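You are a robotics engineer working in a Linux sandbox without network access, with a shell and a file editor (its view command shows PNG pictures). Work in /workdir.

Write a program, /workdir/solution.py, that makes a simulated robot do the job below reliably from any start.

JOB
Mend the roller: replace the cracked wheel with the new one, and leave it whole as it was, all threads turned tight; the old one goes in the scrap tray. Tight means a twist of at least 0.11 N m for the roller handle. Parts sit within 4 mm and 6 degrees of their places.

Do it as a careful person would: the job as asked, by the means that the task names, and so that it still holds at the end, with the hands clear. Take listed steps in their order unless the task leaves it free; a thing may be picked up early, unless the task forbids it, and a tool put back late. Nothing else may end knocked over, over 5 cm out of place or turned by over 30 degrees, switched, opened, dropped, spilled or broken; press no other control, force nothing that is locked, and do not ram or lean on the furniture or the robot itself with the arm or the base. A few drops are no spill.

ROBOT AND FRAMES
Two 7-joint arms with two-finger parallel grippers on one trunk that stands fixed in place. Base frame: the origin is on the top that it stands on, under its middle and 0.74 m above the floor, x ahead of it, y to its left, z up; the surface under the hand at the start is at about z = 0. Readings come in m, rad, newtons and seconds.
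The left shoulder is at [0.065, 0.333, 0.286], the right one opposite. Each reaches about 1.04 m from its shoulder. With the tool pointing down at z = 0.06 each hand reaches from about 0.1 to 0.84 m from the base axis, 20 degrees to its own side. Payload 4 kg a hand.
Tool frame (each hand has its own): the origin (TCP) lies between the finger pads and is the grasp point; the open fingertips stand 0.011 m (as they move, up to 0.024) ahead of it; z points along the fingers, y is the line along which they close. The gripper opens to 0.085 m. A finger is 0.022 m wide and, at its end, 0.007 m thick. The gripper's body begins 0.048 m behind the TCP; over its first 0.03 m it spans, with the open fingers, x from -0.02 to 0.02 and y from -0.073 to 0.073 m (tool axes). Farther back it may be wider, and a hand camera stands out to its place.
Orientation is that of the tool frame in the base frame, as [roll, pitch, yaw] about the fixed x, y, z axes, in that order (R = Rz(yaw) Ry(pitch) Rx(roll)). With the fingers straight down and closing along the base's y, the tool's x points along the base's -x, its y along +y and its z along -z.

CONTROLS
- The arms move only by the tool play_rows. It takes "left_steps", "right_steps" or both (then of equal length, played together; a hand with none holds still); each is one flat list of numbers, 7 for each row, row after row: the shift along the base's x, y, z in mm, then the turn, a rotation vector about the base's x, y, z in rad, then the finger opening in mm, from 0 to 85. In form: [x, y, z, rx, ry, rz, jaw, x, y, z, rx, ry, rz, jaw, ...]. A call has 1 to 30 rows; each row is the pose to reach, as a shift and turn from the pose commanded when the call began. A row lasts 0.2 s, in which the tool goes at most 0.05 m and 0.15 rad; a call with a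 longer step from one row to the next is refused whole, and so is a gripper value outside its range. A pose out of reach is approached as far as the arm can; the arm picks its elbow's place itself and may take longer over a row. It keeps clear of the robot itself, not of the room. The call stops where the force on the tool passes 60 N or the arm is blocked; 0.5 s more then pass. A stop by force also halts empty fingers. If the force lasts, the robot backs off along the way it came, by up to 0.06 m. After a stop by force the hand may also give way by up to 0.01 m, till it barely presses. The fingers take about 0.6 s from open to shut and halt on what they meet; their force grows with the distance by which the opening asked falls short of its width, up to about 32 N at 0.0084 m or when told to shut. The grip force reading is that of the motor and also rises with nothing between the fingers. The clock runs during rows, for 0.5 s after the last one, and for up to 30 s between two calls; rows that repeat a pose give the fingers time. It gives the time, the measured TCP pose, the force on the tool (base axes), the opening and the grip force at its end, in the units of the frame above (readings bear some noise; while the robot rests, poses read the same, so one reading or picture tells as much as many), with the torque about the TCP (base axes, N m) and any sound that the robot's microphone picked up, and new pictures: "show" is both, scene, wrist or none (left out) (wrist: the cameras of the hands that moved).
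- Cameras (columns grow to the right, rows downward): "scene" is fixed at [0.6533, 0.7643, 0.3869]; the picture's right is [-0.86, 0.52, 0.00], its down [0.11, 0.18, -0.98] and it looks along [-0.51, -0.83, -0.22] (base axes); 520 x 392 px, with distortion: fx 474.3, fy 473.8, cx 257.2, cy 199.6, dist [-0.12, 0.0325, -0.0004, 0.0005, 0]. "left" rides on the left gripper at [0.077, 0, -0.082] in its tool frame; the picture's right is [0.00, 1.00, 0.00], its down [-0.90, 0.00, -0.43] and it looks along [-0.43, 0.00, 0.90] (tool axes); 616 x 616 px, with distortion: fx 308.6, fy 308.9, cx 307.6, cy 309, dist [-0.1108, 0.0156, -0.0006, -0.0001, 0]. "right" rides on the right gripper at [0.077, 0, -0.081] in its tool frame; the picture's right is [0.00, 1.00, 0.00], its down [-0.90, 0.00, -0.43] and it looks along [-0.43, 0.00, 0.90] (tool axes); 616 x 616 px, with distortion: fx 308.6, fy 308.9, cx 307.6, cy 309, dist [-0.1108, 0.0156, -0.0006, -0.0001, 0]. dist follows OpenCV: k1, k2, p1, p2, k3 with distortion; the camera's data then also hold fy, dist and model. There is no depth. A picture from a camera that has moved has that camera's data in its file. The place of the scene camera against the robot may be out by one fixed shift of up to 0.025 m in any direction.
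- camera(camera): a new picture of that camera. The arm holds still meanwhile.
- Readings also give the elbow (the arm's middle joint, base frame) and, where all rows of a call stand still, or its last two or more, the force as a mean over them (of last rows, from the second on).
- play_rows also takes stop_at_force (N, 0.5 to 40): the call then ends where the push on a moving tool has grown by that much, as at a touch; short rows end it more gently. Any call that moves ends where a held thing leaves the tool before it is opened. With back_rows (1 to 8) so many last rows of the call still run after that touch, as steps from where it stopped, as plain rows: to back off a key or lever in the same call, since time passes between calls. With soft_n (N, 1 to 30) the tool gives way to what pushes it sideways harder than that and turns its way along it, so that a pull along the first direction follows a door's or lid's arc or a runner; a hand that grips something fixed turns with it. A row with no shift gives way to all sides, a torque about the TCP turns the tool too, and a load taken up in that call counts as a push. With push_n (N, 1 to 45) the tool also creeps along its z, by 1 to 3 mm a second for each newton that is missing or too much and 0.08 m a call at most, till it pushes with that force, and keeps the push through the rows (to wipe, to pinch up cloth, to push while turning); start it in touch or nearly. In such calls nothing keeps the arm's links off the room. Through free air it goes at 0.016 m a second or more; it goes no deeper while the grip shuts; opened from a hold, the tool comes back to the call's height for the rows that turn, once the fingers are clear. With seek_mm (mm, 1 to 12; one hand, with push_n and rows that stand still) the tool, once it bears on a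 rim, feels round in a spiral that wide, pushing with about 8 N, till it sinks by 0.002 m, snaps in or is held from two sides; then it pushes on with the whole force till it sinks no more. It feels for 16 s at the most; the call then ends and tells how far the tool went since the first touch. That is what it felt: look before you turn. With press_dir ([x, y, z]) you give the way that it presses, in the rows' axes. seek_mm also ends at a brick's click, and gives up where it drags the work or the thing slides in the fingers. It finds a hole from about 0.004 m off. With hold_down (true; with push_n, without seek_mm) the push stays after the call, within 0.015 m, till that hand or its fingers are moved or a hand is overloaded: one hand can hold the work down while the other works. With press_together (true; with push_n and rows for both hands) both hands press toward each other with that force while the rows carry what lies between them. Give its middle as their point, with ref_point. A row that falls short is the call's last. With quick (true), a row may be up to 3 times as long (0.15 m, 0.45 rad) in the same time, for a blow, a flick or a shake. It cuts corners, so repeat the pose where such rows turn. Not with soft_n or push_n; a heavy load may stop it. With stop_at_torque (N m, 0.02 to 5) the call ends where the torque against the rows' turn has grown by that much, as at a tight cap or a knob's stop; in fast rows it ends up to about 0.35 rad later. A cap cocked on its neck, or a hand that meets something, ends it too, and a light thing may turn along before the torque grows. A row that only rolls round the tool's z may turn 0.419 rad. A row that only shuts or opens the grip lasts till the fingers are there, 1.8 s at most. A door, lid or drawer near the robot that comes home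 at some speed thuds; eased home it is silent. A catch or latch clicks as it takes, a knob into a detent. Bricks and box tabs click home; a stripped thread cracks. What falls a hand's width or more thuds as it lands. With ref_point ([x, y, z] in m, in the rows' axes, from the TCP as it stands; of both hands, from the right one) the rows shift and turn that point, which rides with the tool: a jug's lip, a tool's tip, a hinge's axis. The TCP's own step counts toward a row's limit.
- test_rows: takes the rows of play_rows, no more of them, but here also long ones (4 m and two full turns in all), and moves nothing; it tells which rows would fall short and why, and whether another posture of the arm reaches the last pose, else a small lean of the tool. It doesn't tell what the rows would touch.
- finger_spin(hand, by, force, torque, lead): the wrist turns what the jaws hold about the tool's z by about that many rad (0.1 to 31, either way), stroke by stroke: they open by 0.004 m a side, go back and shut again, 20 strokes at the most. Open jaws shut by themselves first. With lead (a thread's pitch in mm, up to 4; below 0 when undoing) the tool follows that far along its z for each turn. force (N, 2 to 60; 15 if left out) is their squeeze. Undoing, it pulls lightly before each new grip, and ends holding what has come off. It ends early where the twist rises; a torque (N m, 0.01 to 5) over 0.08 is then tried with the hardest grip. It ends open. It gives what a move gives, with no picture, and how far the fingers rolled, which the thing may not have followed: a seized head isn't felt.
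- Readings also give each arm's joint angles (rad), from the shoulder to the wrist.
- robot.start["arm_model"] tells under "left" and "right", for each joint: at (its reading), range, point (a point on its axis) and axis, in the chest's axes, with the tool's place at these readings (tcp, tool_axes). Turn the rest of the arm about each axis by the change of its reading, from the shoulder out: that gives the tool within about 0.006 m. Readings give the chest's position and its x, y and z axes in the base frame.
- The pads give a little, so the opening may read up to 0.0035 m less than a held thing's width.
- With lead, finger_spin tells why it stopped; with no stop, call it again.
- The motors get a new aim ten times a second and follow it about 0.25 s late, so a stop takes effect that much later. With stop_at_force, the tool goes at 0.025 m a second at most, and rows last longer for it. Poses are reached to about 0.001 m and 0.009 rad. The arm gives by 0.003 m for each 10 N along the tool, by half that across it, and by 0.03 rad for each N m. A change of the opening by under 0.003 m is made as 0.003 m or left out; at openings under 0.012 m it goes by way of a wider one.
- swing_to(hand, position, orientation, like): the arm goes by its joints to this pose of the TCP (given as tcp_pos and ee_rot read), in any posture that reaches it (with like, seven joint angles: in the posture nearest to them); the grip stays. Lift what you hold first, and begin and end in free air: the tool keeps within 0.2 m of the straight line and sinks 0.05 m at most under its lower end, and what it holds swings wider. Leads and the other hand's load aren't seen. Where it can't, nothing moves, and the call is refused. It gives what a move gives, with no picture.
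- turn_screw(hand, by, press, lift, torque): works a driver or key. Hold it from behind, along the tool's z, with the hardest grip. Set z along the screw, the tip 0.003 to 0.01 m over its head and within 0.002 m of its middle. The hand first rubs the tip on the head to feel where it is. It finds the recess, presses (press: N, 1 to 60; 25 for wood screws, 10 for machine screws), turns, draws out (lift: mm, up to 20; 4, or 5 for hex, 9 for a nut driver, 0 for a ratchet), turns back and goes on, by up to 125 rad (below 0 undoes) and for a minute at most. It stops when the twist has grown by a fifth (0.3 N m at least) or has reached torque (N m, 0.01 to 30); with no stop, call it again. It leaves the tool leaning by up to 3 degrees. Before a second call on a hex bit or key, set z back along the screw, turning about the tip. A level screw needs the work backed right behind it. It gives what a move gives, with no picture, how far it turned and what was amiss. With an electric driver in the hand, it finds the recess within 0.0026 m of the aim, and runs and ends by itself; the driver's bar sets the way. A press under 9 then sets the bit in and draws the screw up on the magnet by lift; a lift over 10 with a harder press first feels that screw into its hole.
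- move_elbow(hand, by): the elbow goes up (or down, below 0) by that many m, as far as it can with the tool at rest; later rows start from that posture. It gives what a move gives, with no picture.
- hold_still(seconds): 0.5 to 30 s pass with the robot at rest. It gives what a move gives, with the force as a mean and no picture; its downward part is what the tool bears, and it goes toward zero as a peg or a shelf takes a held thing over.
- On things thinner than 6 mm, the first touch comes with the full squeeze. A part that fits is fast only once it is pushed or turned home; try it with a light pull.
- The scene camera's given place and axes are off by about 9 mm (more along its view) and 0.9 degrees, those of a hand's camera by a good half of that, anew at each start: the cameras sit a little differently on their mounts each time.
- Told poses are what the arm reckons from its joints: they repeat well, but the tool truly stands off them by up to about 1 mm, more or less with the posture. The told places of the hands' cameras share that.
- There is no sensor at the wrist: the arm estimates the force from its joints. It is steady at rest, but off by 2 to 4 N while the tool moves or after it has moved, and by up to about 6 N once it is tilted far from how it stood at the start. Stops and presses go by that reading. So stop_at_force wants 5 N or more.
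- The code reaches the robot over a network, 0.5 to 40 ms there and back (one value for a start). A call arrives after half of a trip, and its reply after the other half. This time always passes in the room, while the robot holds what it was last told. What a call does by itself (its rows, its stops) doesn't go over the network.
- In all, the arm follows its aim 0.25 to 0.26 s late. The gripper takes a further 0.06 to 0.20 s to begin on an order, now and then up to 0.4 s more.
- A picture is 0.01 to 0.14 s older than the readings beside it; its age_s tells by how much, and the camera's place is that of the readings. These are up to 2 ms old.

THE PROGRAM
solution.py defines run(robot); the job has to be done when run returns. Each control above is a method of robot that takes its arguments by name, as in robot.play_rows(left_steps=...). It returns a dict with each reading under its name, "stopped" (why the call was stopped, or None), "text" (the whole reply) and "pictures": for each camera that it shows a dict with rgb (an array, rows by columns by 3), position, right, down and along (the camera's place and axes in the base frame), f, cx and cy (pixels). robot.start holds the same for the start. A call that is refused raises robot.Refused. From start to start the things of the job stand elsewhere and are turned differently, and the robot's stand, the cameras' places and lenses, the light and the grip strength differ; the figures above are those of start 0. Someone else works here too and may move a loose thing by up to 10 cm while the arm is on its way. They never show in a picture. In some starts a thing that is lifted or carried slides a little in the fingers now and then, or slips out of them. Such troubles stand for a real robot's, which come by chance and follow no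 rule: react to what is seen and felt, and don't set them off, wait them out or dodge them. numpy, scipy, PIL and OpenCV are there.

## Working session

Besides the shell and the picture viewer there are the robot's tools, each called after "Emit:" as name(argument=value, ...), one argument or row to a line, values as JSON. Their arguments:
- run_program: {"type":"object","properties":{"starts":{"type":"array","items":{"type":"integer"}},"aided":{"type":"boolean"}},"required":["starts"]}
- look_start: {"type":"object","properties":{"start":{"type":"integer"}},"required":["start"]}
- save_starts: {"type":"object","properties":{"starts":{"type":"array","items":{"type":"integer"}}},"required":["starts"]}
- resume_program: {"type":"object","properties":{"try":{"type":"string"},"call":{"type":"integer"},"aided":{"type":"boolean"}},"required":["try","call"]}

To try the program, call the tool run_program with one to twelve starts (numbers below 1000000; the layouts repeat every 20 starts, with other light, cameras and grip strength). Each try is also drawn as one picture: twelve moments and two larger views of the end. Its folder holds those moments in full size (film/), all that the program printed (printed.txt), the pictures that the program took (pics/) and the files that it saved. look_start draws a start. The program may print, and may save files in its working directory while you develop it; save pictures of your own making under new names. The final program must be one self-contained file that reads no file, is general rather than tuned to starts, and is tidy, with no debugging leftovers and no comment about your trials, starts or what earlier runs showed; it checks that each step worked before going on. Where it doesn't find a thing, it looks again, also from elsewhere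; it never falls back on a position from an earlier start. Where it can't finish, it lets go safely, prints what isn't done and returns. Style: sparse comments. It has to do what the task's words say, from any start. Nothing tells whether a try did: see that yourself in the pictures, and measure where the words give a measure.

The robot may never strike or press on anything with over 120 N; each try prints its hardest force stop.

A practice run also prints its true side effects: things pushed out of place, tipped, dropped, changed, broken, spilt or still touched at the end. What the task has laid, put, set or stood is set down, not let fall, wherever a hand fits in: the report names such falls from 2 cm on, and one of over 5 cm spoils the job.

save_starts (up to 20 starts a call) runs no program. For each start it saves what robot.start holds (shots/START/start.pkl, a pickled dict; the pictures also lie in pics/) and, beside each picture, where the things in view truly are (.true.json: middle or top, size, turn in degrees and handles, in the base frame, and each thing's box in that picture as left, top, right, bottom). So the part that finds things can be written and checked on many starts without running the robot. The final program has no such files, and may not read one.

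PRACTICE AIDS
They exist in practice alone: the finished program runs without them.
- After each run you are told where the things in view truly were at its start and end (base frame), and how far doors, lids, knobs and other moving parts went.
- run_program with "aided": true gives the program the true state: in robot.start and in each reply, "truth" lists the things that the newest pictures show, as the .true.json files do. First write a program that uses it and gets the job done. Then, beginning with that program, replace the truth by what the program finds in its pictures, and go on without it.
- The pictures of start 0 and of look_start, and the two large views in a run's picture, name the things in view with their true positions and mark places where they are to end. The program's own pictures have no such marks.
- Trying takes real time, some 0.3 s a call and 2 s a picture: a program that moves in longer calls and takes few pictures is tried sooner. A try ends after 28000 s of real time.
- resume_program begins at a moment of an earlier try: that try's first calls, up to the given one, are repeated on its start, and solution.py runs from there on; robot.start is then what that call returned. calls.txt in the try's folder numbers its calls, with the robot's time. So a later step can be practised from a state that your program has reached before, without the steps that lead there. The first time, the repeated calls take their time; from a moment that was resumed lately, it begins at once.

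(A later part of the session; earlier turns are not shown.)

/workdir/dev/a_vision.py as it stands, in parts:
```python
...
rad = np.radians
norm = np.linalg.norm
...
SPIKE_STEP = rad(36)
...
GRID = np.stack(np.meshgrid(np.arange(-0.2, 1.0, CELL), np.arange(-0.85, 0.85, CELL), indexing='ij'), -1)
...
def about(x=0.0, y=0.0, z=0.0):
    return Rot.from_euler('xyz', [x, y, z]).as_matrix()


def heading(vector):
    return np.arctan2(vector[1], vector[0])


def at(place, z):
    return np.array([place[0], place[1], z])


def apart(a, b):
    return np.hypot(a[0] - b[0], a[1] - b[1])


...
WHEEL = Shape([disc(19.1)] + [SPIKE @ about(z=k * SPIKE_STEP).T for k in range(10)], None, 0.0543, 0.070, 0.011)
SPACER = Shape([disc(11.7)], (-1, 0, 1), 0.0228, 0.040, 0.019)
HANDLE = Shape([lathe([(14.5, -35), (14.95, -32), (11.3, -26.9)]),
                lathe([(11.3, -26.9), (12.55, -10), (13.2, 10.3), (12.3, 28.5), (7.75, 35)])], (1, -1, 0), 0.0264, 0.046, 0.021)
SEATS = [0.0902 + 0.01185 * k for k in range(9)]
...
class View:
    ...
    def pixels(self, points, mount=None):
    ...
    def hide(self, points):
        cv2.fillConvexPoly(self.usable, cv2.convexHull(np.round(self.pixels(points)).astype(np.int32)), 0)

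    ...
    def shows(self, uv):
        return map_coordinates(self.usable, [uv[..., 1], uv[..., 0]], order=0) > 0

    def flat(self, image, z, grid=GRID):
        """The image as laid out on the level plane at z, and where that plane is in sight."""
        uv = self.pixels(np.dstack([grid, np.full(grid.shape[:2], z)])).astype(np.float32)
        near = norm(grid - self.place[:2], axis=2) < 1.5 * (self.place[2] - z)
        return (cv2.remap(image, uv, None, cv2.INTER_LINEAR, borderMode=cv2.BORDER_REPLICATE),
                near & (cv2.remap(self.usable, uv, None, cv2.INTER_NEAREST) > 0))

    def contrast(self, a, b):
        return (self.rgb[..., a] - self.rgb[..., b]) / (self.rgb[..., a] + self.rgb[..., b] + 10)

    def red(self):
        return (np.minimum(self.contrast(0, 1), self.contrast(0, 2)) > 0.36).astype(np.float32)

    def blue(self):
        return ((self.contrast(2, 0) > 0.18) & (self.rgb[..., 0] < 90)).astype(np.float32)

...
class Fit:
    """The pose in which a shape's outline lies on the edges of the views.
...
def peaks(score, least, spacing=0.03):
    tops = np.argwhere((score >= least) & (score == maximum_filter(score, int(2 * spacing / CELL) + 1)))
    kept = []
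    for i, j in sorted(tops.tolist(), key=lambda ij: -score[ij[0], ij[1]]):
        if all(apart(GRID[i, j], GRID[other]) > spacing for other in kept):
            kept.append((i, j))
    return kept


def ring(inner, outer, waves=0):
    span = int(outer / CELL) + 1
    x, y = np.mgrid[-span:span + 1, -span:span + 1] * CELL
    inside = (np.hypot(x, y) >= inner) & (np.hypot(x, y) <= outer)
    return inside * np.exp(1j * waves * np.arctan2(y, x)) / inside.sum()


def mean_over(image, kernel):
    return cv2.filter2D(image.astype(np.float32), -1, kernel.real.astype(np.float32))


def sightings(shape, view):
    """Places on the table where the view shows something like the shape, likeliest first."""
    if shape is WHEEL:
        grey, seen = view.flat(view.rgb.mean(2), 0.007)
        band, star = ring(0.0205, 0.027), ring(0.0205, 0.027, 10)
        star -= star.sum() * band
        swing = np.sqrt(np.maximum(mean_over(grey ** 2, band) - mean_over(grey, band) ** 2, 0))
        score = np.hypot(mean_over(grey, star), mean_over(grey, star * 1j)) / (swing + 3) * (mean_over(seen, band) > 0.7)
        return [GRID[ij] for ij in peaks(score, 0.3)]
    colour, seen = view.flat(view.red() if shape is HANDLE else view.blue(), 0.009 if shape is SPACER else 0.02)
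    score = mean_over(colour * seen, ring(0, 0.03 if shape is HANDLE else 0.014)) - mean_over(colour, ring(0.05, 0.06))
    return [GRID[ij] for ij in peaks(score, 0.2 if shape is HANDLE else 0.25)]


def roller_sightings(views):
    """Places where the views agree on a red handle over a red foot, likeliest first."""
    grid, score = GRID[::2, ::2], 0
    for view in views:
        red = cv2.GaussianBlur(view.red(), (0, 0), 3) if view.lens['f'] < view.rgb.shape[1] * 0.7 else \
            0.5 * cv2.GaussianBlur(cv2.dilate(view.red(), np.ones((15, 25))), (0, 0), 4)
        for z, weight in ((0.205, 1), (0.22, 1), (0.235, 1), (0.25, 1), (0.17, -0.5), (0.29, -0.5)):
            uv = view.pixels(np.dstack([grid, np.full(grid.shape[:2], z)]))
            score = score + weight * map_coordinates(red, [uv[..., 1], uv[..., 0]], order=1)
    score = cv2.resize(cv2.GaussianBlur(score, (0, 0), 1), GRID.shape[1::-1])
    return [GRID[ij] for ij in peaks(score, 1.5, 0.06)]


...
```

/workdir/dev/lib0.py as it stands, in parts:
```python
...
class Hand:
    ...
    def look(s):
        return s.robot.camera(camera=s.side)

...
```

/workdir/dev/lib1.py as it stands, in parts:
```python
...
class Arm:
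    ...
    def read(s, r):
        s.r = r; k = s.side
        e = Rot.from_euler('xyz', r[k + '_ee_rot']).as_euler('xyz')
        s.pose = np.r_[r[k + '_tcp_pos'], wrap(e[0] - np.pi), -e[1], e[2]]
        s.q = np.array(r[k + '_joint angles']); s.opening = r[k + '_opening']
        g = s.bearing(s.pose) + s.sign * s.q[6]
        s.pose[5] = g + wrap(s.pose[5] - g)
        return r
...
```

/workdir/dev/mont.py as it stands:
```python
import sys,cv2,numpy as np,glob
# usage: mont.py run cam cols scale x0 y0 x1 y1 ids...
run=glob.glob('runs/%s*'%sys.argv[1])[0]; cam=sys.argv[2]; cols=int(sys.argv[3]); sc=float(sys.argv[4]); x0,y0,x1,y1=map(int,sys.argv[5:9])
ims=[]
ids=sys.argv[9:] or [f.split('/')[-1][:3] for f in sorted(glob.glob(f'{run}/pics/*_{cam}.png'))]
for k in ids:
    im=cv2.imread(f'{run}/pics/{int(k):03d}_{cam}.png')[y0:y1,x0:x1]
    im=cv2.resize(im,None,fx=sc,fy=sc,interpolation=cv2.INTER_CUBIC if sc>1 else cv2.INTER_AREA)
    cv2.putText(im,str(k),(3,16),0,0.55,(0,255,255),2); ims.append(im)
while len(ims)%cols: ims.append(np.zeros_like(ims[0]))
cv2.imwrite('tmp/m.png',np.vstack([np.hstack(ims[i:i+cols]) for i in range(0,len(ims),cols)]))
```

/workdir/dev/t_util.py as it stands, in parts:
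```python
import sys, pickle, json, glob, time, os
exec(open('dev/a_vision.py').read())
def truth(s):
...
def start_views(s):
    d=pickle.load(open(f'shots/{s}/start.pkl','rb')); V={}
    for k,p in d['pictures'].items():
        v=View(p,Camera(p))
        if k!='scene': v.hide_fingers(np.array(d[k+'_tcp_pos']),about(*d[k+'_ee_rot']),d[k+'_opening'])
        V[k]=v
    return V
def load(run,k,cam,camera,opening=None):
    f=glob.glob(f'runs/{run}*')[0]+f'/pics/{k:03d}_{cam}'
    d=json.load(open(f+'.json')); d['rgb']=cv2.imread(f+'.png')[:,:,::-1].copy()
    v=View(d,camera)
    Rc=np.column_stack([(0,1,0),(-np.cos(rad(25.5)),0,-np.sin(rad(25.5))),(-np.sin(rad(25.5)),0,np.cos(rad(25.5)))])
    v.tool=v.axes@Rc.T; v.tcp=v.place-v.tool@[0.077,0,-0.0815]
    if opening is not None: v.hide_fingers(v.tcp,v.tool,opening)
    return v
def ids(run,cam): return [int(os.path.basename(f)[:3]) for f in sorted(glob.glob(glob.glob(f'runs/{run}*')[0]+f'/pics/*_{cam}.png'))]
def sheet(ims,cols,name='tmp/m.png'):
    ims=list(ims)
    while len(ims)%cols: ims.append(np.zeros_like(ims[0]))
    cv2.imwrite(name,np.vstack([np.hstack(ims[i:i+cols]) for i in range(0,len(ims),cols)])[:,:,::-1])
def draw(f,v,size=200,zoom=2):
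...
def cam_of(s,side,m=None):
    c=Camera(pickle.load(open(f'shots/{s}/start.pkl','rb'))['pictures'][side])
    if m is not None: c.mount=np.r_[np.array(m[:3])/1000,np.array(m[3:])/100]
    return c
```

View /workdir/tmp/m.png

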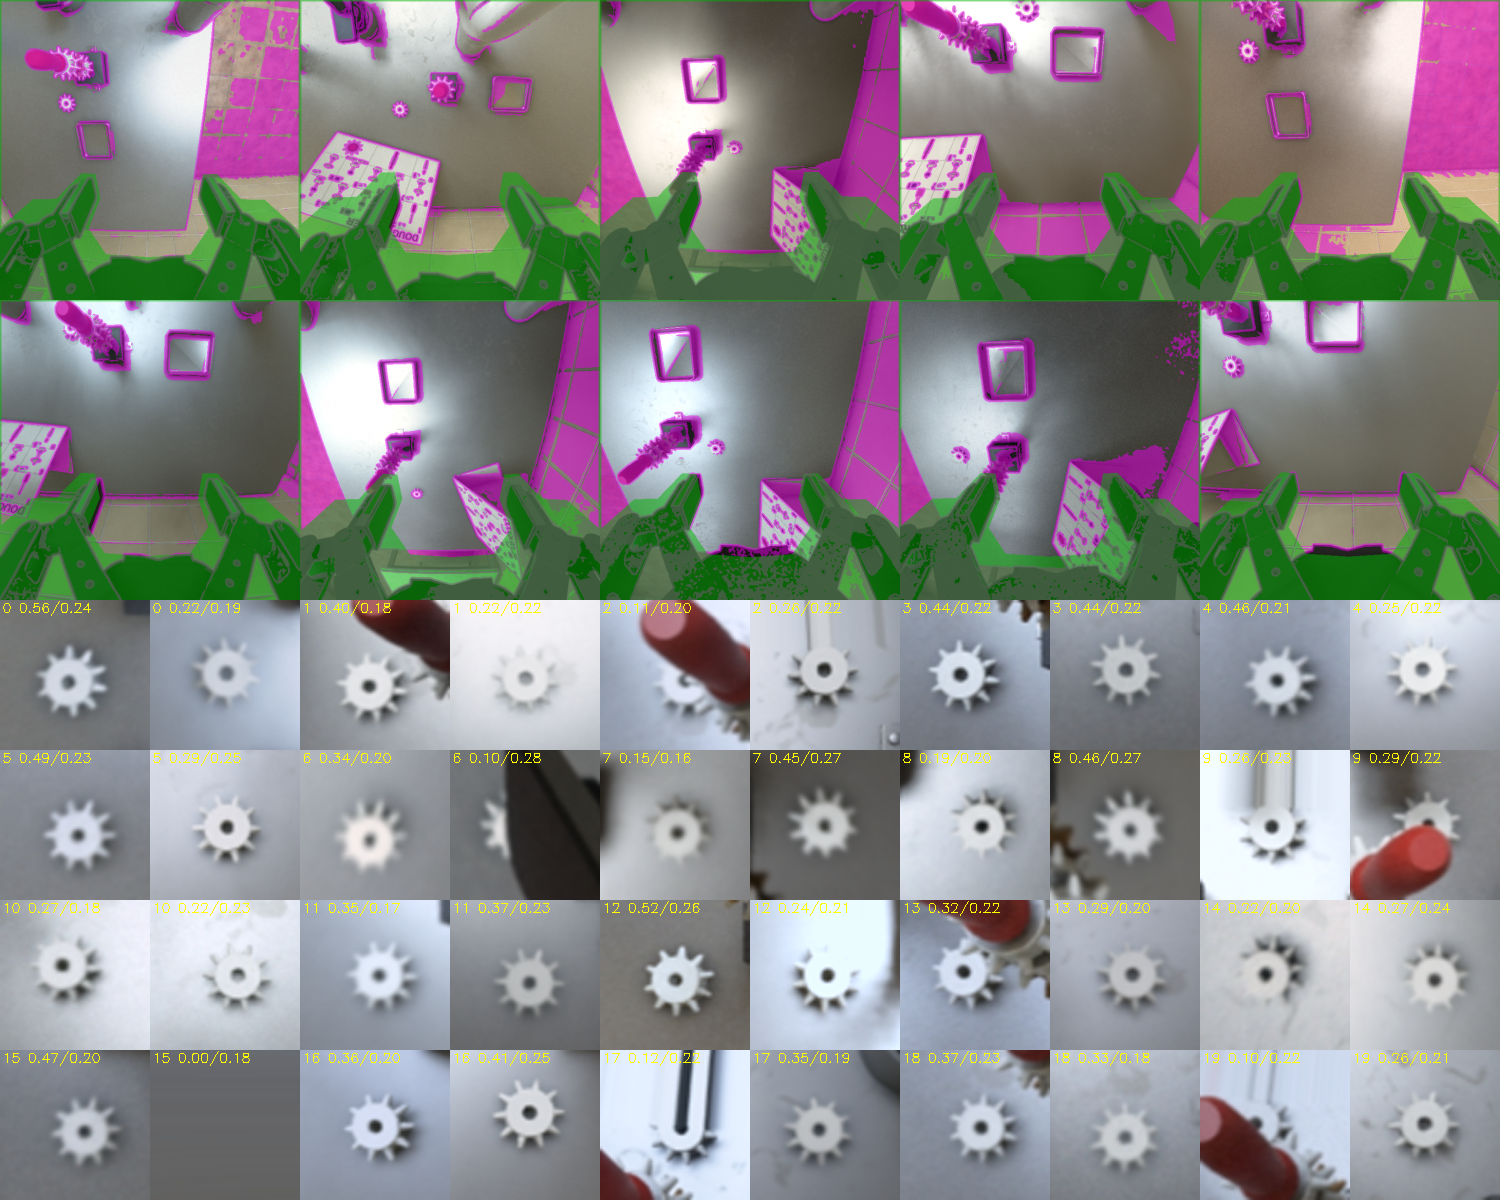

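```bash
cd /workdir; python3 - <<'E'
s=open('dev/a_vision.py').read()
a=s.index("def sightings(shape, view):"); b=s.index("def roller_sightings")
s=s[:a]+'''def swing_over(image, kernel):
    return np.sqrt(np.maximum(mean_over(image ** 2, kernel) - mean_over(image, kernel) ** 2, 0))


def likeness(shape, view):
    """For each place on the table, how much the view looks like the shape there; over 1 is worth a closer look."""
    if shape is WHEEL:
        grey, seen = view.flat(view.rgb.mean(2), 0.009)
        fine = grey - cv2.GaussianBlur(grey, (0, 0), 2)
        band, star, hub = ring(0.0205, 0.027), ring(0.0205, 0.027, 10), ring(0.009, 0.015)
        spikes = np.hypot(mean_over(fine, star), mean_over(fine, star * 1j)) / (swing_over(fine, band) + 1.5)
        bore = mean_over(grey, hub - np.pad(ring(0, 0.003), 6)) / (swing_over(grey, hub) + 2)
        return cv2.dilate(spikes, np.ones((3, 3))) * np.clip(bore / 3, 0, 1) * (mean_over(seen, band) > 0.7) / 0.17
    colour, seen = view.flat(view.red() if shape is HANDLE else view.blue(), 0.009 if shape is SPACER else 0.02)
    return 4.5 * (mean_over(colour * seen, ring(0, 0.025 if shape is HANDLE else 0.014)) - mean_over(colour, ring(0.05, 0.06)))


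'''+s[b:]
s=s.replace("            kept.append((i, j))\n    return kept","            kept.append((i, j))\n    return [GRID[ij] for ij in kept]").replace("return [GRID[ij] for ij in peaks(score, 1.5, 0.06)]","return peaks(score, 1.5, 0.06)")
open('dev/a_vision.py','w').write(s)
E
cat > dev/t1.py <<'E'
exec(open('dev/t_util.py').read())
for s in range(20):
    V=start_views(s); T=truth(s); t=time.time()
    out=[]
    for k in ('left','right'):
        score=likeness(WHEEL,V[k])
        near=norm(GRID-T['wheel'][:2],axis=2)<0.02
        out.append('%.2f/%.2f'%(score[near].max(),score[~near].max()))
        out.append('sp%d h%d'%(len(peaks(likeness(SPACER,V[k]),1)),len(peaks(likeness(HANDLE,V[k]),1))))
    print(s,out,'%.1f'%(time.time()-t))
E
python3 dev/t1.py
cat > dev/t2.py <<'E'
exec(open('dev/t_util.py').read())
ims=[]
for s,side in ((0,'left'),(6,'right'),(15,'right'),(17,'left')):
    cam=cam_of(s,side); I=ids(f'006_start{s}',side)
    V=[load(f'006_start{s}',k,side,cam,0.085) for k in I[:8]]
    V=[v for v in V if v.tcp[2]>0.28 and v.tcp[2]<0.43 and apart(v.tcp,truth(s)['roller handle'])<0.03][:6]
    T=truth(s); t=time.time()
    g=roller_sightings(V)[0]
    f=Fit(HANDLE,V,at(g,0.229),[np.eye(3)],[.01,.01,.001,.005,.005,1e-4],0.02,True)
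    print(s,len(V),(g-T['roller handle'][:2]).round(4),f.centre.round(4),f.quality,(f.mount*[1e3,1e3,1e3,100,100,100]).round(2),'%.1f s'%(time.time()-t))
    ims+=[draw(f,v,150) for v in V[:4]]
    cam.mount=f.mount
    for v in V: v.hide(f.centre+HANDLE.corners*1.05)
    t=time.time()
    w=Fit(WHEEL,V,at(f.centre,SEATS[-1]),[about(z=a) for a in rad(np.arange(0,36,3))],[.001,.001,.001,.005,.005,.1],0.001)
    print('  wheel',w.centre.round(4),np.degrees(w.yaw).round(1),w.quality,'%.1f s'%(time.time()-t))
    ims+=[draw(w,v,150) for v in V[1:2]]
    br=[]
    for z in SEATS[::2]:
        vals=[]
        for v in V:
            a=w.yaw+np.arange(10)*SPIKE_STEP; d=np.c_[np.cos(a),np.sin(a),0*a]; look=v.place-at(f.centre,z); look/=norm(look)
            if look[2]>0.96: continue
            d=d[d@look>0.4*np.hypot(*look[:2])]; uv=v.pixels(at(f.centre,z+0.002)+0.023*d)
            vals+=list(map_coordinates(v.contrast(0,2),[uv[:,1],uv[:,0]],order=1)[v.shows(uv)])
        br.append(np.mean(vals).round(2))
    print('  brown',br)
sheet(ims,5)
E
python3 dev/t2.py
```

```text
0 ['3.42/1.39', 'sp0 h1', '2.33/1.25', 'sp0 h1'] 1.8
1 ['2.95/1.35', 'sp0 h1', '2.26/1.50', 'sp1 h2'] 1.8
2 ['0.44/1.49', 'sp0 h1', '2.30/1.53', 'sp1 h1'] 1.8
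3 ['3.00/1.74', 'sp1 h2', '3.13/1.44', 'sp3 h2'] 1.9
4 ['3.47/1.48', 'sp1 h1', '2.44/1.50', 'sp4 h2'] 2.0
5 ['3.46/1.36', 'sp1 h1', '2.47/1.70', 'sp4 h0'] 1.9
6 ['3.04/1.15', 'sp0 h1', '0.40/1.48', 'sp0 h2'] 1.7
7 ['2.06/1.22', 'sp0 h0', '3.43/1.30', 'sp0 h1'] 1.8
8 ['2.06/1.47', 'sp0 h2', '3.27/1.04', 'sp0 h1'] 1.8
9 ['2.03/1.91', 'sp0 h1', '1.62/1.76', 'sp2 h1'] 2.0
10 ['2.46/1.62', 'sp0 h0', '2.08/1.66', 'sp3 h1'] 2.0
11 ['3.02/1.37', 'sp0 h0', '3.08/1.71', 'sp1 h1'] 1.6
12 ['3.35/1.23', 'sp0 h0', '2.38/0.92', 'sp0 h0'] 1.6
13 ['2.56/1.57', 'sp1 h1', '2.63/1.35', 'sp3 h2'] 1.7
14 ['2.30/1.38', 'sp0 h0', '2.67/1.37', 'sp0 h2'] 1.7
15 ['3.40/1.36', 'sp1 h1', '0.00/1.47', 'sp1 h0'] 1.6
16 ['2.80/0.76', 'sp0 h1', '3.01/1.58', 'sp2 h0'] 1.4
17 ['0.53/1.68', 'sp1 h1', '3.07/1.44', 'sp2 h2'] 1.3
18 ['3.00/1.33', 'sp1 h1', '3.00/1.34', 'sp1 h1'] 1.3
19 ['1.22/1.35', 'sp1 h1', '2.64/1.87', 'sp1 h2'] 1.3
0 6 [0.002 0.   ] [0.2002 0.0525 0.23  ] 0.9917610062893082 [ 0.78  0.81 -1.95  0.14  0.85  1.34] 1.1 s
  wheel [0.2001 0.0525 0.1858] -0.3 0.6047261030880318 0.5 s
  brown [np.float64(nan), np.float32(0.06), np.float32(0.23), np.float32(-0.01), np.float32(-0.02)]
6 6 [0.    0.004] [ 0.5002 -0.0526  0.2291] 0.8169573785472218 [ 1.28 -1.07 -5.94 -0.26  1.34 -1.23] 1.1 s
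  wheel [ 0.5002 -0.0524  0.1852] 1.0 0.6543518336340806 0.5 s
  brown [np.float64(nan), np.float32(0.03), np.float32(0.24), np.float32(0.0), np.float32(-0.0)]
15 5 [0.   0.01] [0.1972 0.3009 0.2285] 0.9899499422410474 [ 5.17 -0.78 -2.86 -0.88  0.49 -1.53] 0.8 s
  wheel [0.1973 0.3008 0.1845] 18.3 0.648538878082977 0.4 s
  brown [np.float64(nan), np.float32(0.09), np.float32(0.28), np.float32(0.02), np.float32(-0.01)]
17 6 [0. 0.] [ 0.1975 -0.051   0.2302] 0.9919048508624447 [-1.35 -1.59 -1.13  0.13 -0.54 -0.43] 1.2 s
  wheel [ 0.1974 -0.051   0.1861] 17.8 0.6402295443322612 0.5 s
  brown [np.float64(nan), np.float32(-0.02), np.float32(0.3), np.float32(-0.03), np.float32(-0.03)]
numpy/_core/fromnumeric.py:3860: RuntimeWarning: Mean of empty slice.
  return _methods._mean(a, axis=axis, dtype=dtype,
numpy/_core/_methods.py:144: RuntimeWarning: invalid value encountered in scalar divide
  ret = ret.dtype.type(ret / rcount)
```

View /workdir/tmp/m.png

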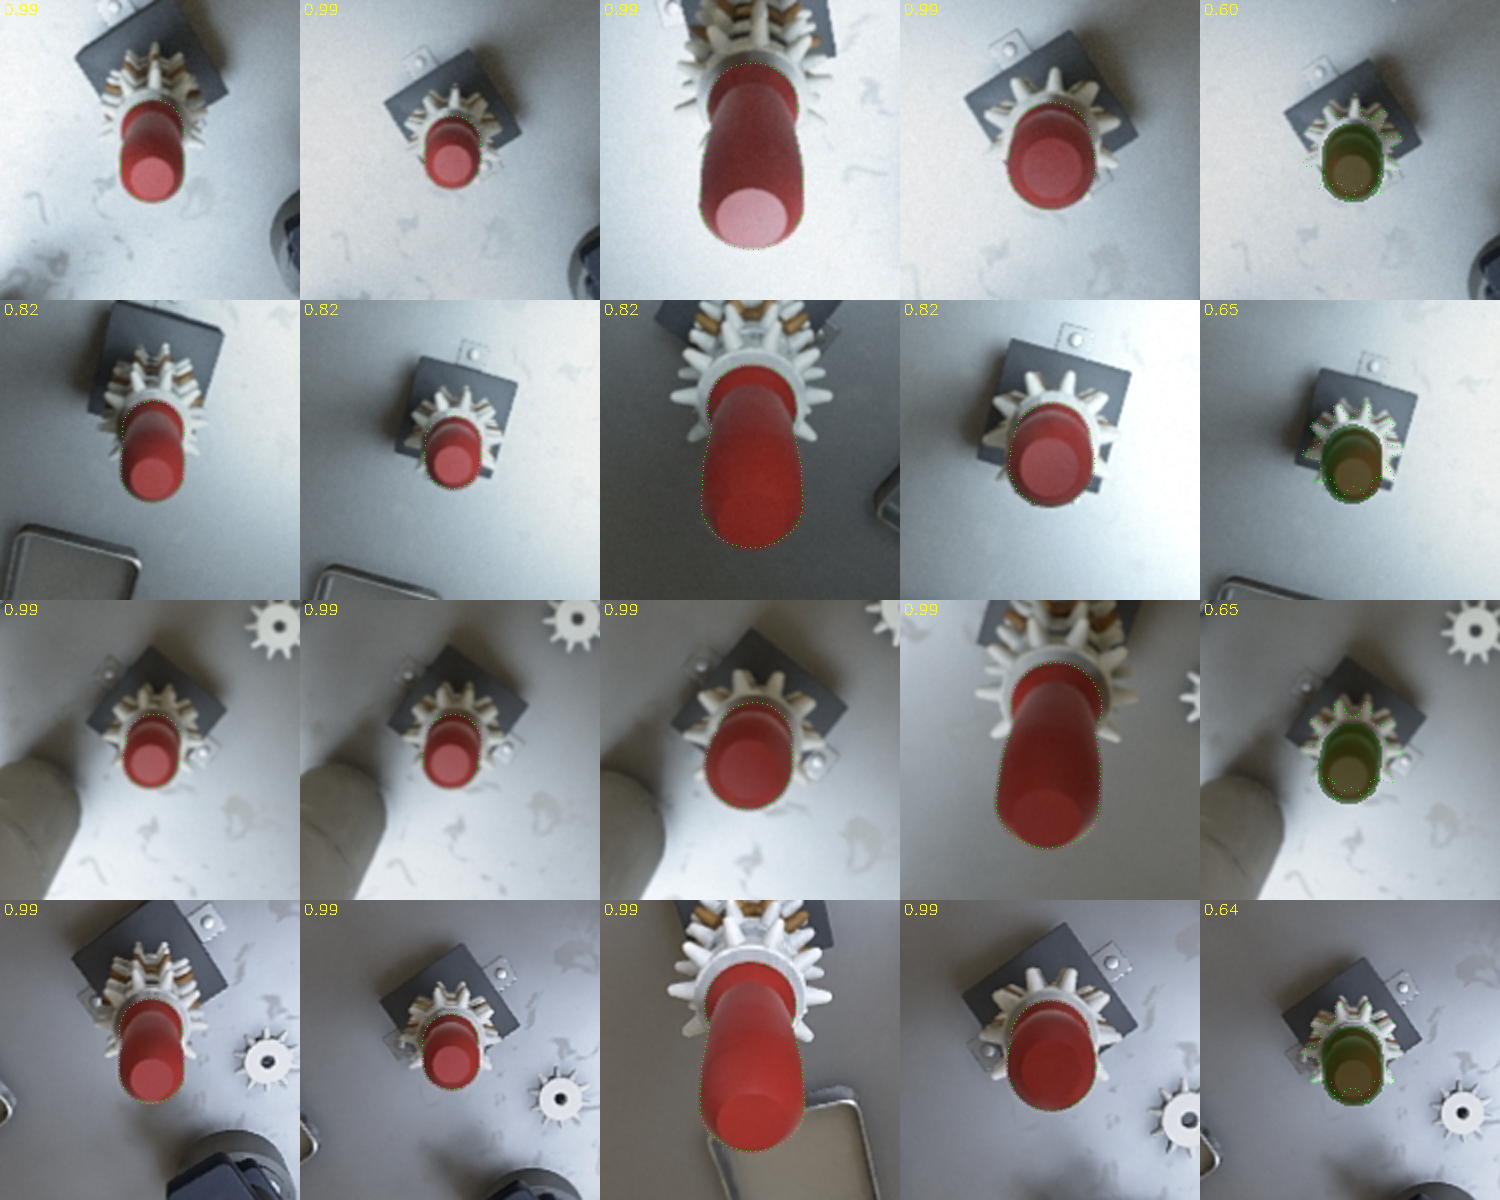

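```bash
cd /workdir; python3 dev/mont.py 004 right 13 0.19 0 0 616 616 $(seq 48 125); cat > dev/t3.py <<'E'
exec(open('dev/t_util.py').read())
cam=cam_of(3,'right',[0.43,1.95,7.28,-0.24,0.8,-0.53])
print([(k,tuple((load('004',k,'right',cam).tcp*1000).round().astype(int).tolist())) for k in ids('004','right') if k>=48 and k<126])
print([(k,tuple((load('005',k,'right',cam).tcp*1000).round().astype(int).tolist())) for k in ids('005','right')][-16:])
E
python3 dev/t3.py; grep -n "spin\|T \[" runs/006_start0/printed.txt | cut -c1-260 | tail -14; grep -n "rolled" runs/006_start0/printed.txt | cut -c1-400 | tail -5
```

```text
[(48, (197, -50, 260)), (51, (197, -50, 201)), (55, (198, -50, 201)), (60, (198, -49, 201)), (64, (195, -49, 201)), (67, (299, 70, 33)), (70, (300, 70, 20)), (71, (299, 70, 59)), (73, (197, -50, 249)), (74, (198, -49, 193)), (75, (198, -50, 193)), (76, (198, -50, 260)), (80, (198, -49, 193)), (84, (198, -50, 194)), (88, (198, -49, 194)), (92, (379, 51, 37)), (94, (380, 50, 25)), (95, (380, 50, 60)), (97, (198, -50, 248)), (98, (197, -50, 175)), (99, (197, -50, 175)), (101, (198, -50, 260)), (103, (339, -169, 33)), (105, (339, -170, 20)), (106, (338, -169, 60)), (108, (197, -50, 249)), (109, (198, -50, 169)), (110, (198, -50, 168)), (112, (197, -50, 259)), (114, (139, -169, 125)), (116, (140, -167, 121)), (117, (141, -166, 119)), (119, (200, -48, 252)), (120, (200, -49, 152)), (122, (201, -49, 143)), (123, (201, -49, 252)), (125, (211, 96, 251))]
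[(69, (198, -49, 211)), (73, (198, -50, 208)), (77, (328, -50, 56)), (78, (328, -50, 56)), (81, (197, -50, 274)), (83, (201, -49, 263)), (86, (197, -47, 263)), (89, (199, -50, 263)), (92, (197, -50, 255)), (96, (198, -50, 253)), (100, (198, -49, 250)), (104, (198, -49, 250)), (110, (197, -50, 250)), (114, (197, -50, 250)), (118, (197, -50, 250)), (122, (197, -50, 250))]
38:   T [('roll', [0.2, 0.052, 0.229], -170.0, 0), ('doug', [0.2, 0.052, 0.107], 178.0, 0)]
42:   T [('roll', [0.2, 0.052, 0.229], -174.0, 0), ('doug', [0.2, 0.052, 0.107], 178.0, 0)]
49:   T [('roll', [0.2, 0.052, 0.229], 180.0, 0), ('doug', [0.2, 0.052, 0.107], 178.0, 0)]
56:   T [('roll', [0.2, 0.052, 0.229], 178.0, 0), ('doug', [0.2, 0.052, 0.107], 178.0, 0)]
60:spin 0.15 l t=56.4 p=[200.2  52.1 249. ] a=[  0.5   0.1 -52.2] o=39.2 gf=0.1 f=[0.3, 1.1, -0.5] t=[-0.27, 0.12, 0.15] q=[ 0.51  0.12 -0.66  1.96  0.09  1.09 -0.3 ] el=[0.1  0.31 0.7 ]
62:   T [('roll', [0.2, 0.052, 0.229], -178.0, 0), ('doug', [0.2, 0.052, 0.107], -178.0, 0)]
64:spin 0.25 l t=69.3 p=[199.6  52.2 250.3] a=[ -0.1   0.1 -42.4] o=38.5 gf=0.1 f=[-0.4, 0.4, -0.7] t=[0.05, -0.02, 0.19] q=[ 0.52  0.11 -0.63  1.96  0.07  1.09 -0.44] el=[0.1  0.31 0.7 ]
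66:   T [('roll', [0.2, 0.052, 0.229], -180.0, 0), ('doug', [0.2, 0.052, 0.107], -180.0, 0)]
68:spin 0.35 l t=82.1 p=[199.8  52.4 250.2] a=[  0.    0.2 -47.1] o=38.5 gf=0.1 f=[-1.3, 0.4, -2.0] t=[-0.12, -0.09, 0.24] q=[ 0.52  0.11 -0.64  1.96  0.08  1.09 -0.36] el=[0.1  0.32 0.7 ]
70:   T [('roll', [0.2, 0.052, 0.229], -180.0, 0), ('doug', [0.2, 0.052, 0.107], -180.0, 0)]
72:spin 0.5 l t=95.0 p=[199.7  52.1 250.2] a=[  0.    0.1 -52.4] o=39.2 gf=0.1 f=[-0.3, 1.6, -0.6] t=[-0.22, 0.06, 0.05] q=[ 0.52  0.11 -0.64  1.96  0.08  1.09 -0.27] el=[0.1  0.31 0.7 ]
74:   T [('roll', [0.2, 0.052, 0.229], -179.0, 0), ('doug', [0.2, 0.052, 0.107], -179.0, 0)]
76:spin 0.8 l t=106.5 p=[200.8  51.5 249.3] a=[ 1.000e-01 -0.000e+00 -2.038e+02] o=38.9 gf=0.0 f=[0.2, 1.2, -1.8] t=[-0.13, 0.18, 0.36] q=[ 0.29  0.16 -0.9   1.96  0.14  1.09  2.3 ] el=[0.12 0.32 0.7 ]
78:   T [('roll', [0.2, 0.052, 0.229], 178.0, 0), ('doug', [0.2, 0.052, 0.107], 178.0, 0)]
61:    ['fingers rolled: 0.733', 'strokes: 2', 'stopped: the twist at the wrist rose to the torque asked for'] the twist at the wrist rose to the torque asked for
65:    ['fingers rolled: 0.052', 'strokes: 2', 'stopped: the twist at the wrist rose to the torque asked for'] the twist at the wrist rose to the torque asked for
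69:    ['fingers rolled: 0.14', 'strokes: 2', 'stopped: the twist at the wrist rose to the torque asked for'] the twist at the wrist rose to the torque asked for
73:    ['fingers rolled: 0.209', 'strokes: 2', 'stopped: the twist at the wrist rose to the torque asked for'] the twist at the wrist rose to the torque asked for
77:    ['fingers rolled: 3.002', 'strokes: 2'] None[ WARN:0@0.056] global loadsave.cpp:275 findDecoder imread_('runs/004_start3/pics/049_right.png'): can't open/read file: check file path/integrity
Traceback (most recent call last):
  File "/workdir/dev/mont.py", line 7, in <module>
    im=cv2.imread(f'{run}/pics/{int(k):03d}_{cam}.png')[y0:y1,x0:x1]
       ~~~~~~~~~~~~~~~~~~~~~~~~~~~~~~~~~~~~~~~~~~~~~~~~^^^^^^^^^^^^^
TypeError: 'NoneType' object is not subscriptable
```

View /workdir/tmp/m.png

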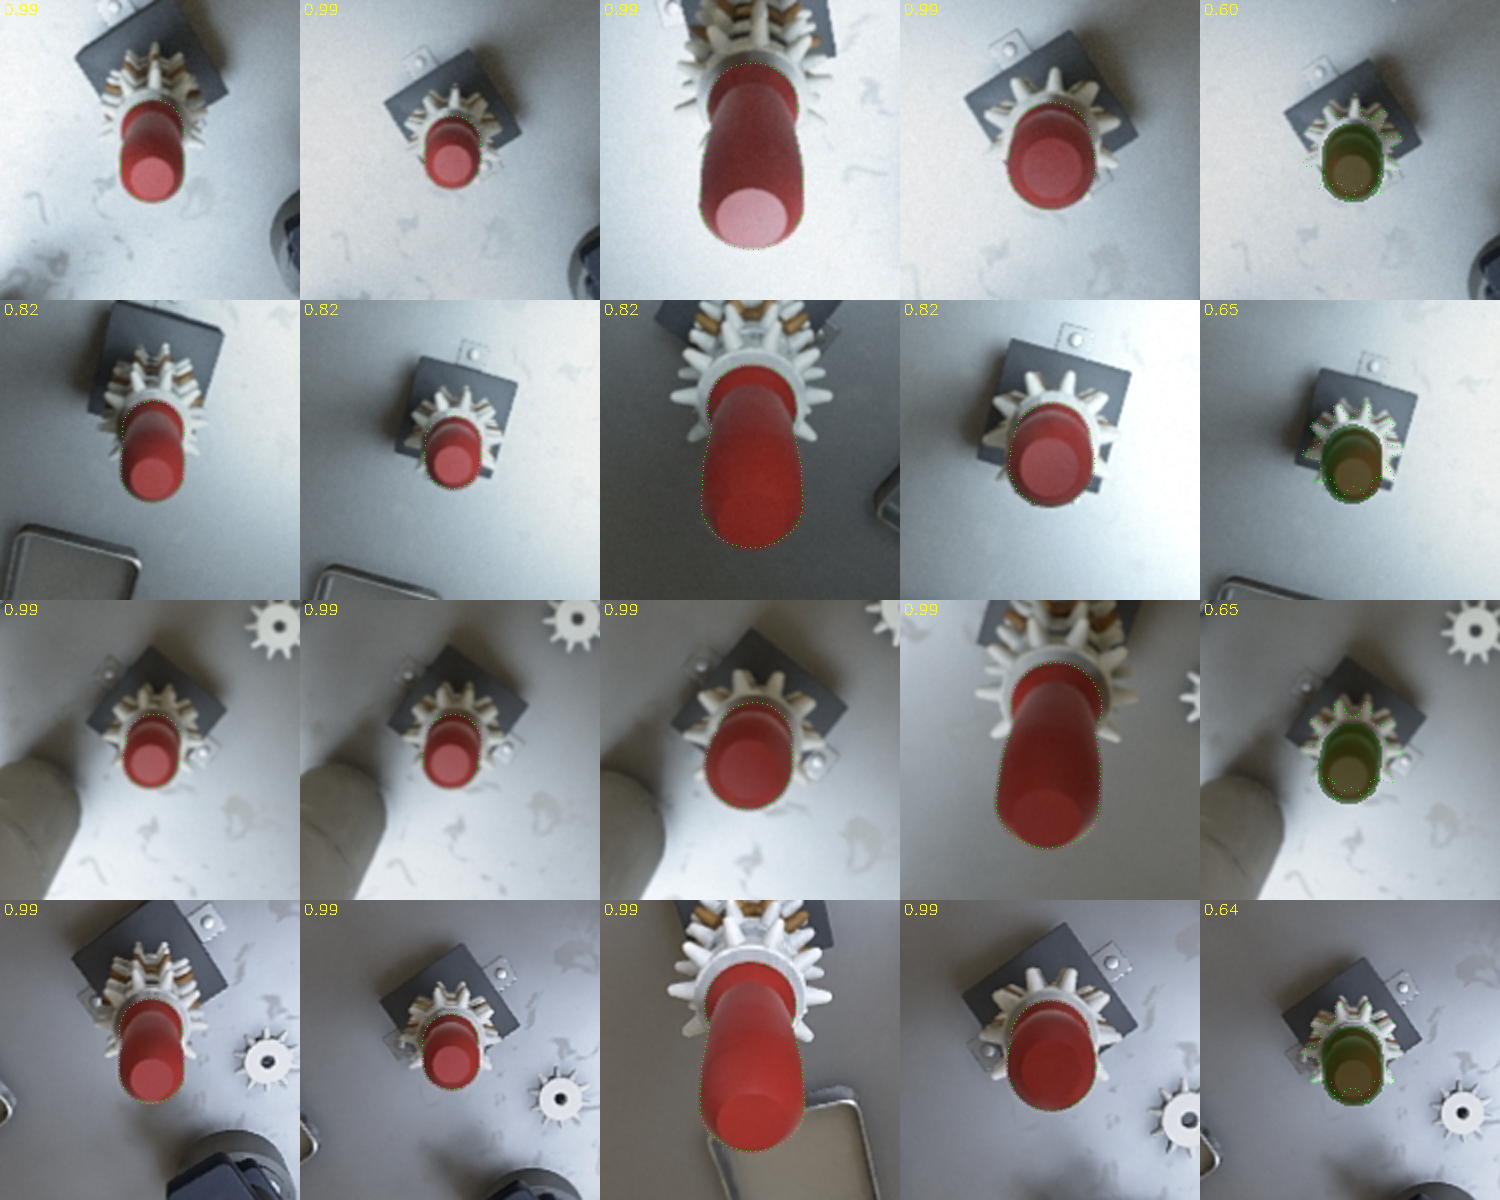

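```bash
cd /workdir; cat > dev/t3.py <<'E'
exec(open('dev/t_util.py').read())
cam=cam_of(3,'right',[0.43,1.95,7.28,-0.24,0.8,-0.53]); ims=[]
Y=[about(z=a) for a in rad(np.arange(0,36,3))]
def hand(run,k,shape,depth):
    v=load(run,k,'right',cam,shape.width); t=time.time()
    turn=about(z=heading(v.tool[:,0]))
    f=Fit(shape,[v],v.tcp+v.tool[:,2]*depth,[turn],[.004,.0007,.004,.03,.1,.04],0.006)
    rel=(f.centre-v.tcp)@v.tool
    print('hand',k,(rel*1000).round(1),np.degrees(Rot.from_matrix(turn.T@f.turn).as_rotvec()).round(1),'%.2f'%f.quality,'%.1fs'%(time.time()-t)); ims.append(draw(f,v,200,1.5))
def rest(run,k,shape,c,o,slack):
    v=load(run,k,'right',cam,o); t=time.time()
    f=Fit(shape,[v],np.array(c),Y if shape is WHEEL else [np.eye(3)],[slack,slack,.0004,.01,.01,.1],slack)
    print('rest',k,(f.centre*1000).round(1),np.degrees(f.yaw).round(1),'%.2f'%f.quality,'%.1fs'%(time.time()-t)); ims.append(draw(f,v,200,1.5))
for k in (48,67,101,103,125): hand('004',k,WHEEL,0.015)
for k in (76,92,112): hand('004',k,SPACER,0.02)
for k in (77,81): hand('005',k,HANDLE,0.021)
rest('004',73,SPACER,(.198,-.05,SEATS[7]),.036,.003); rest('004',108,SPACER,(.198,-.05,SEATS[5]),.036,.003)
rest('004',97,WHEEL,(.198,-.05,SEATS[6]),.068,.003); rest('004',119,WHEEL,(.198,-.05,SEATS[4]),.068,.003)
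rest('004',97,WHEEL,(.198,-.05,SEATS[8]),.068,.003); rest('004',119,WHEEL,(.198,-.05,SEATS[6]),.068,.003)
rest('004',97,SPACER,(.198,-.05,SEATS[7]),.068,.003); rest('004',119,SPACER,(.198,-.05,SEATS[5]),.068,.003)
rest('004',71,WHEEL,(.305,.075,.006),.068,.01); rest('004',106,WHEEL,(.335,-.165,.006),.068,.01)
rest('004',95,SPACER,(.375,.055,.006),.036,.01); rest('004',106,WHEEL,(.335,-.105,.006),.068,.01)
sheet(ims,5)
E
python3 dev/t3.py
```

```text
hand 48 [-1.7  0.2 15.6] [0.  0.3 1.5] 0.95 0.0s
hand 67 [-1.6  0.2 14.6] [2.5 0.5 0.9] 0.96 0.0s
hand 101 [-1.8  0.2 13.2] [3.  0.6 0.3] 0.93 0.0s
hand 103 [-1.8  0.2 13.2] [3.2 0.7 0.2] 0.97 0.0s
hand 125 [-0.9  0.2  6.8] [1.1 0.5 0.4] 0.90 0.0s
hand 76 [ 1.7  0.2 19.1] [-0.2  1.   0. ] 1.00 0.0s
hand 92 [ 1.4  0.2 19.4] [-0.1  2.  -0. ] 1.00 0.0s
hand 112 [-0.1  0.2 18.7] [-0.1  0.7  0. ] 1.00 0.0s
hand 77 [-2.   1.  20.6] [-0.1  0.2  0.1] 0.89 0.0s
hand 81 [-2.1  0.3 21.4] [-0.3  0.2 -0.1] 0.93 0.0s
rest 73 [195.8 -49.6 173.1] 0.7 0.71 0.0s
rest 108 [198.  -49.5 149.5] -0.8 0.84 0.0s
rest 97 [198.7 -49.2 160.9] 18.1 0.87 0.1s
rest 119 [197.3 -49.7 137.5] 18.0 0.71 0.1s
rest 97 [195.7 -50.7 184.9] -0.4 0.16 0.1s
rest 119 [195.2 -48.4 161.2] 17.4 0.29 0.1s
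rest 97 [200.  -48.  173.2] -0.1 0.05 0.0s
rest 119 [196.3 -48.1 149.5] 0.1 0.24 0.0s
rest 71 [301.1  71.3   5.1] 19.0 0.98 0.3s
rest 106 [ 340.8 -169.1    5.3] 17.9 1.00 0.2s
rest 95 [378.4  50.3   6. ] -0.2 0.91 0.0s
rest 106 [339.  -90.6   6. ] 17.6 0.09 0.2s
```

View /workdir/tmp/m.png

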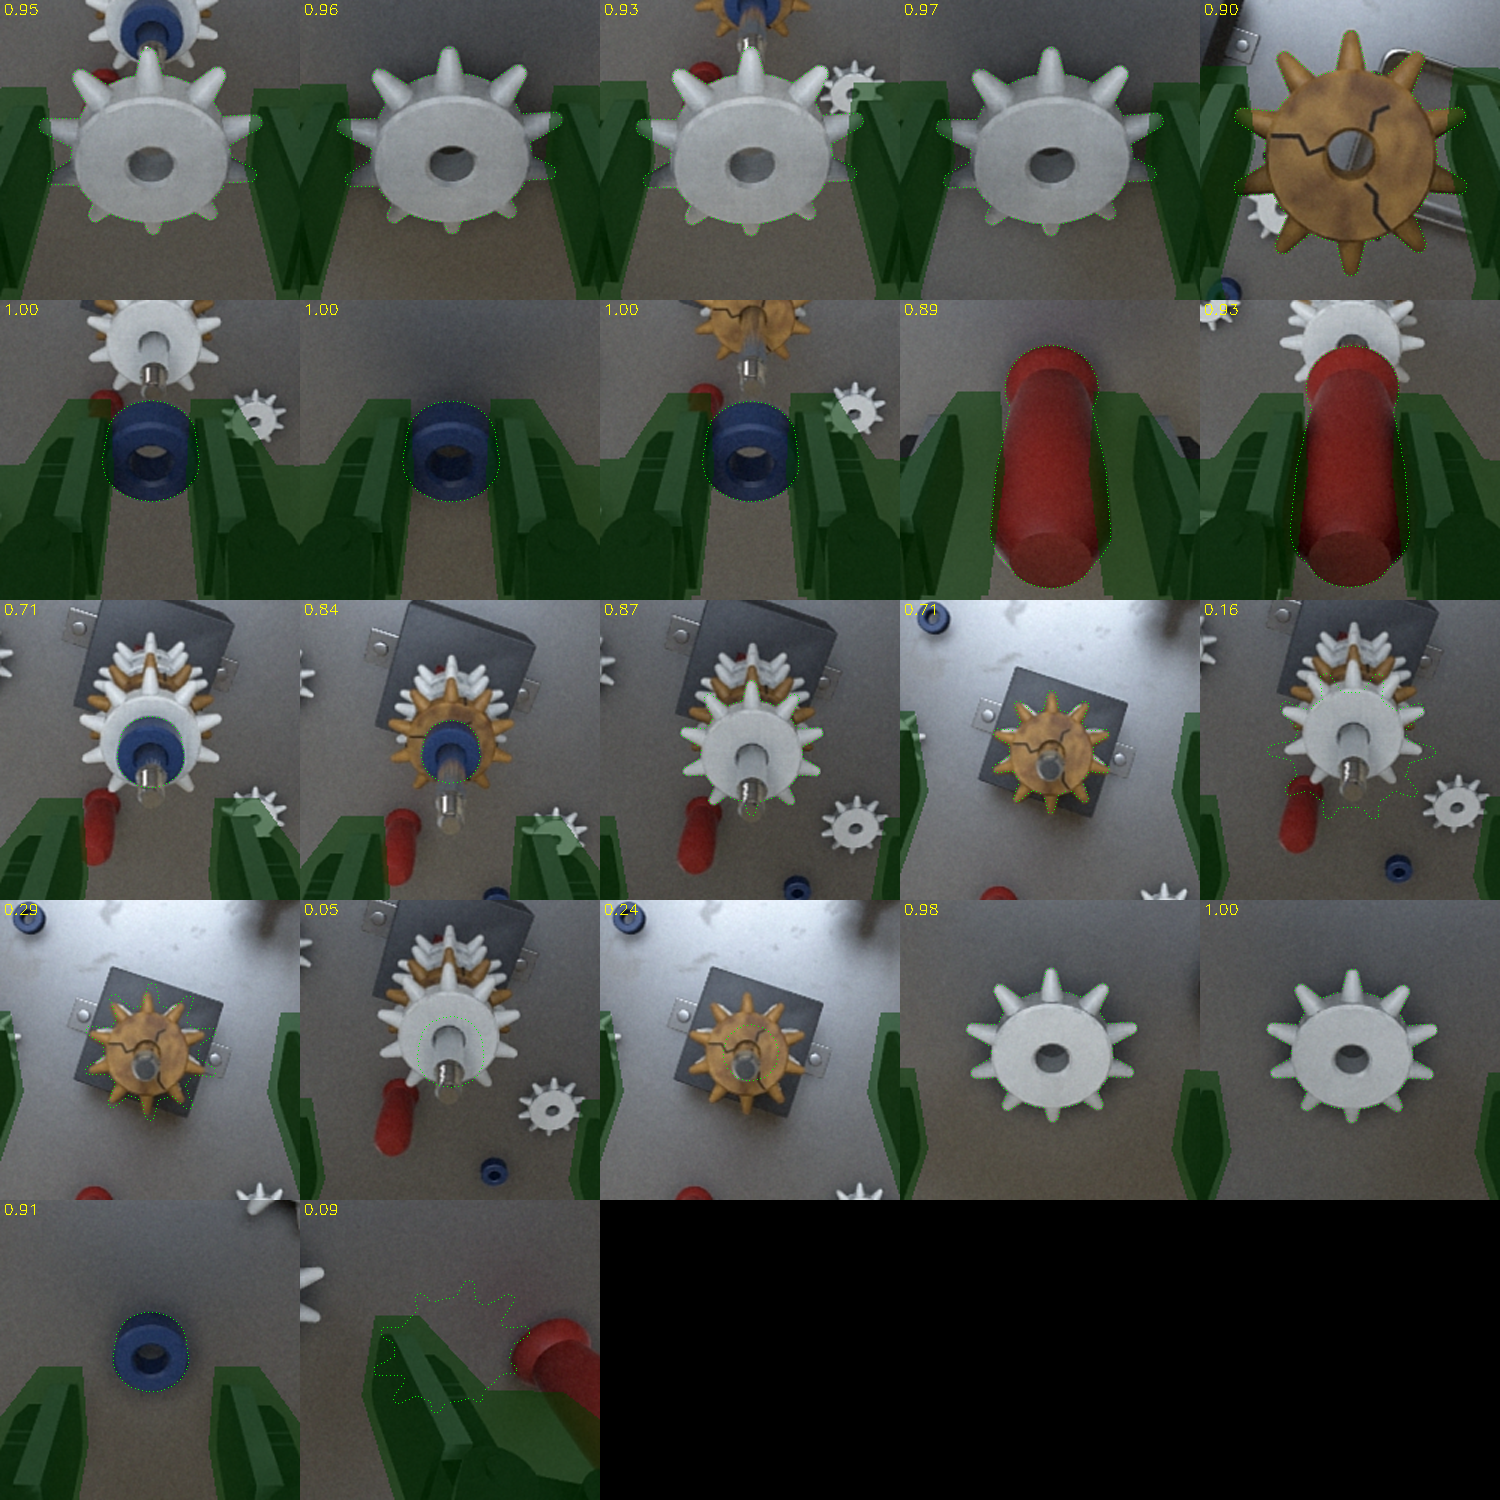

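```bash
cd /workdir; python3 - <<'E'
import pickle,numpy as np
d=pickle.load(open('shots/0/start.pkl','rb'))
m=d['arm_model']['left']
print(m.keys()); print(m['range']); print(np.round(m['point'],3)); print(d['text'][:300])
E
grep -n "come off" -B3 -A3 runs/00[2-5]*/printed.txt | cut -c1-330 | head -20; head -5 runs/005_start3/calls.txt | cut -c1-200; grep -n "spin" runs/005_start3/printed.txt | cut -c1-250 | head
```

```text
dict_keys(['at', 'range', 'point', 'axis', 'slides', 'tcp', 'tool_axes'])
[[-3.05433, 3.05433], [-2.19911, 2.19911], [-3.05433, 3.05433], [0.03491, 2.53073], [-3.05433, 3.05433], [-2.04204, 2.04204], [-3.05433, 3.05433]]
[[ 0.06   0.33  -0.128]
 [ 0.065  0.332  0.   ]
 [ 0.059  0.357  0.209]
 [ 0.044  0.373  0.418]
 [ 0.221  0.263  0.42 ]
 [ 0.313  0.209  0.421]
 [ 0.313  0.21   0.254]]
time: 0.0
left_tcp_pos: [0.313, 0.2097, 0.3977]
left_ee_rot: [3.14, 0.001, 3.14]
left_ft_force: [0.0, 0.0, 0.0]
left_torque: [0.0, 0.0, 0.0]
left_opening: 0.0851
left_gripper_force: 0.1
left_joint angles: [1.084, -0.117, 0.559, 1.662, 0.063, 1.58, 2.616]
left_elbow: [0.0439, 0.3729, 0.7038]
right_tc
runs/003_start3/printed.txt-4-   T roller handle [0.198, -0.05, 0.234] -88.0 0
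runs/003_start3/printed.txt-5-   T dough roller axle [0.198, -0.05, 0.107] -88.0 0
runs/003_start3/printed.txt-6-go right t=176.3 p=[198.5 -49.7 250.9] open=44.9 gf=0.0 f=[0.5 2.8 0.3] t=[-0.63 -0.15  0.02] q=[ 0.02  0.35 -1.4   1.94  0.38  1.17  1.59] 
runs/003_start3/printed.txt:7:spin right t=184.7 p=[198.2 -50.7 256.6] open=26.4 gf=24.6 f=[ 0.9  2.5 -1.9] t=[-0.5   0.13 -0.2 ] q=[ 0.16  0.97 -1.98  1.93  0.87  1.67  2.97] it has come off its thread and is still held
runs/003_start3/printed.txt:8:    ['fingers rolled: -2.094', 'strokes: 2', 'stopped: it has come off its thread and is still held'] it has come off its thread and is still held
runs/003_start3/printed.txt-9-   T roller handle [0.198, -0.051, 0.24] 31.0 0
runs/003_start3/printed.txt-10-   T dough roller axle [0.198, -0.05, 0.107] -88.0 0
runs/003_start3/printed.txt-11-go right t=185.4 p=[198.  -50.6 292.2] open=26.4 gf=25.2 f=[-0.8  1.7 -2.1] t=[-0.41 -0.13 -0.26] q=[ 0.16  0.92 -2.02  1.85  0.82  1.74  3.01] 
1 1.5 s play_rows
2 3.2 s play_rows
3 4.3 s play_rows
4 6.5 s play_rows
5 8.8 s play_rows
66:spin right t=306.6 p=[198.8 -49.9 253.4] open=38.9 gf=0.1 f=[ 0.1  1.  -1.5] t=[-0.34 -0.11 -0.09] q=[ 0.57  0.1  -0.56  1.95  0.05  1.1  -1.19] 
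70:spin right t=381.1 p=[198.8 -49.2 249.9] open=39.9 gf=0.2 f=[ 0.7  2.6 -1.1] t=[-0.58  0.24 -0.28] q=[ 2.34  0.45  1.71  2.   -0.48  1.26 -3.06] 
74:spin right t=403.5 p=[198.4 -49.8 250. ] open=38.9 gf=0.0 f=[ 1.1  2.1 -1.3] t=[-0.42  0.03 -0.19] q=[ 2.18  0.13  1.2   2.   -0.13  1.1  -1.12] the twist at the wrist rose to the torque asked for
```

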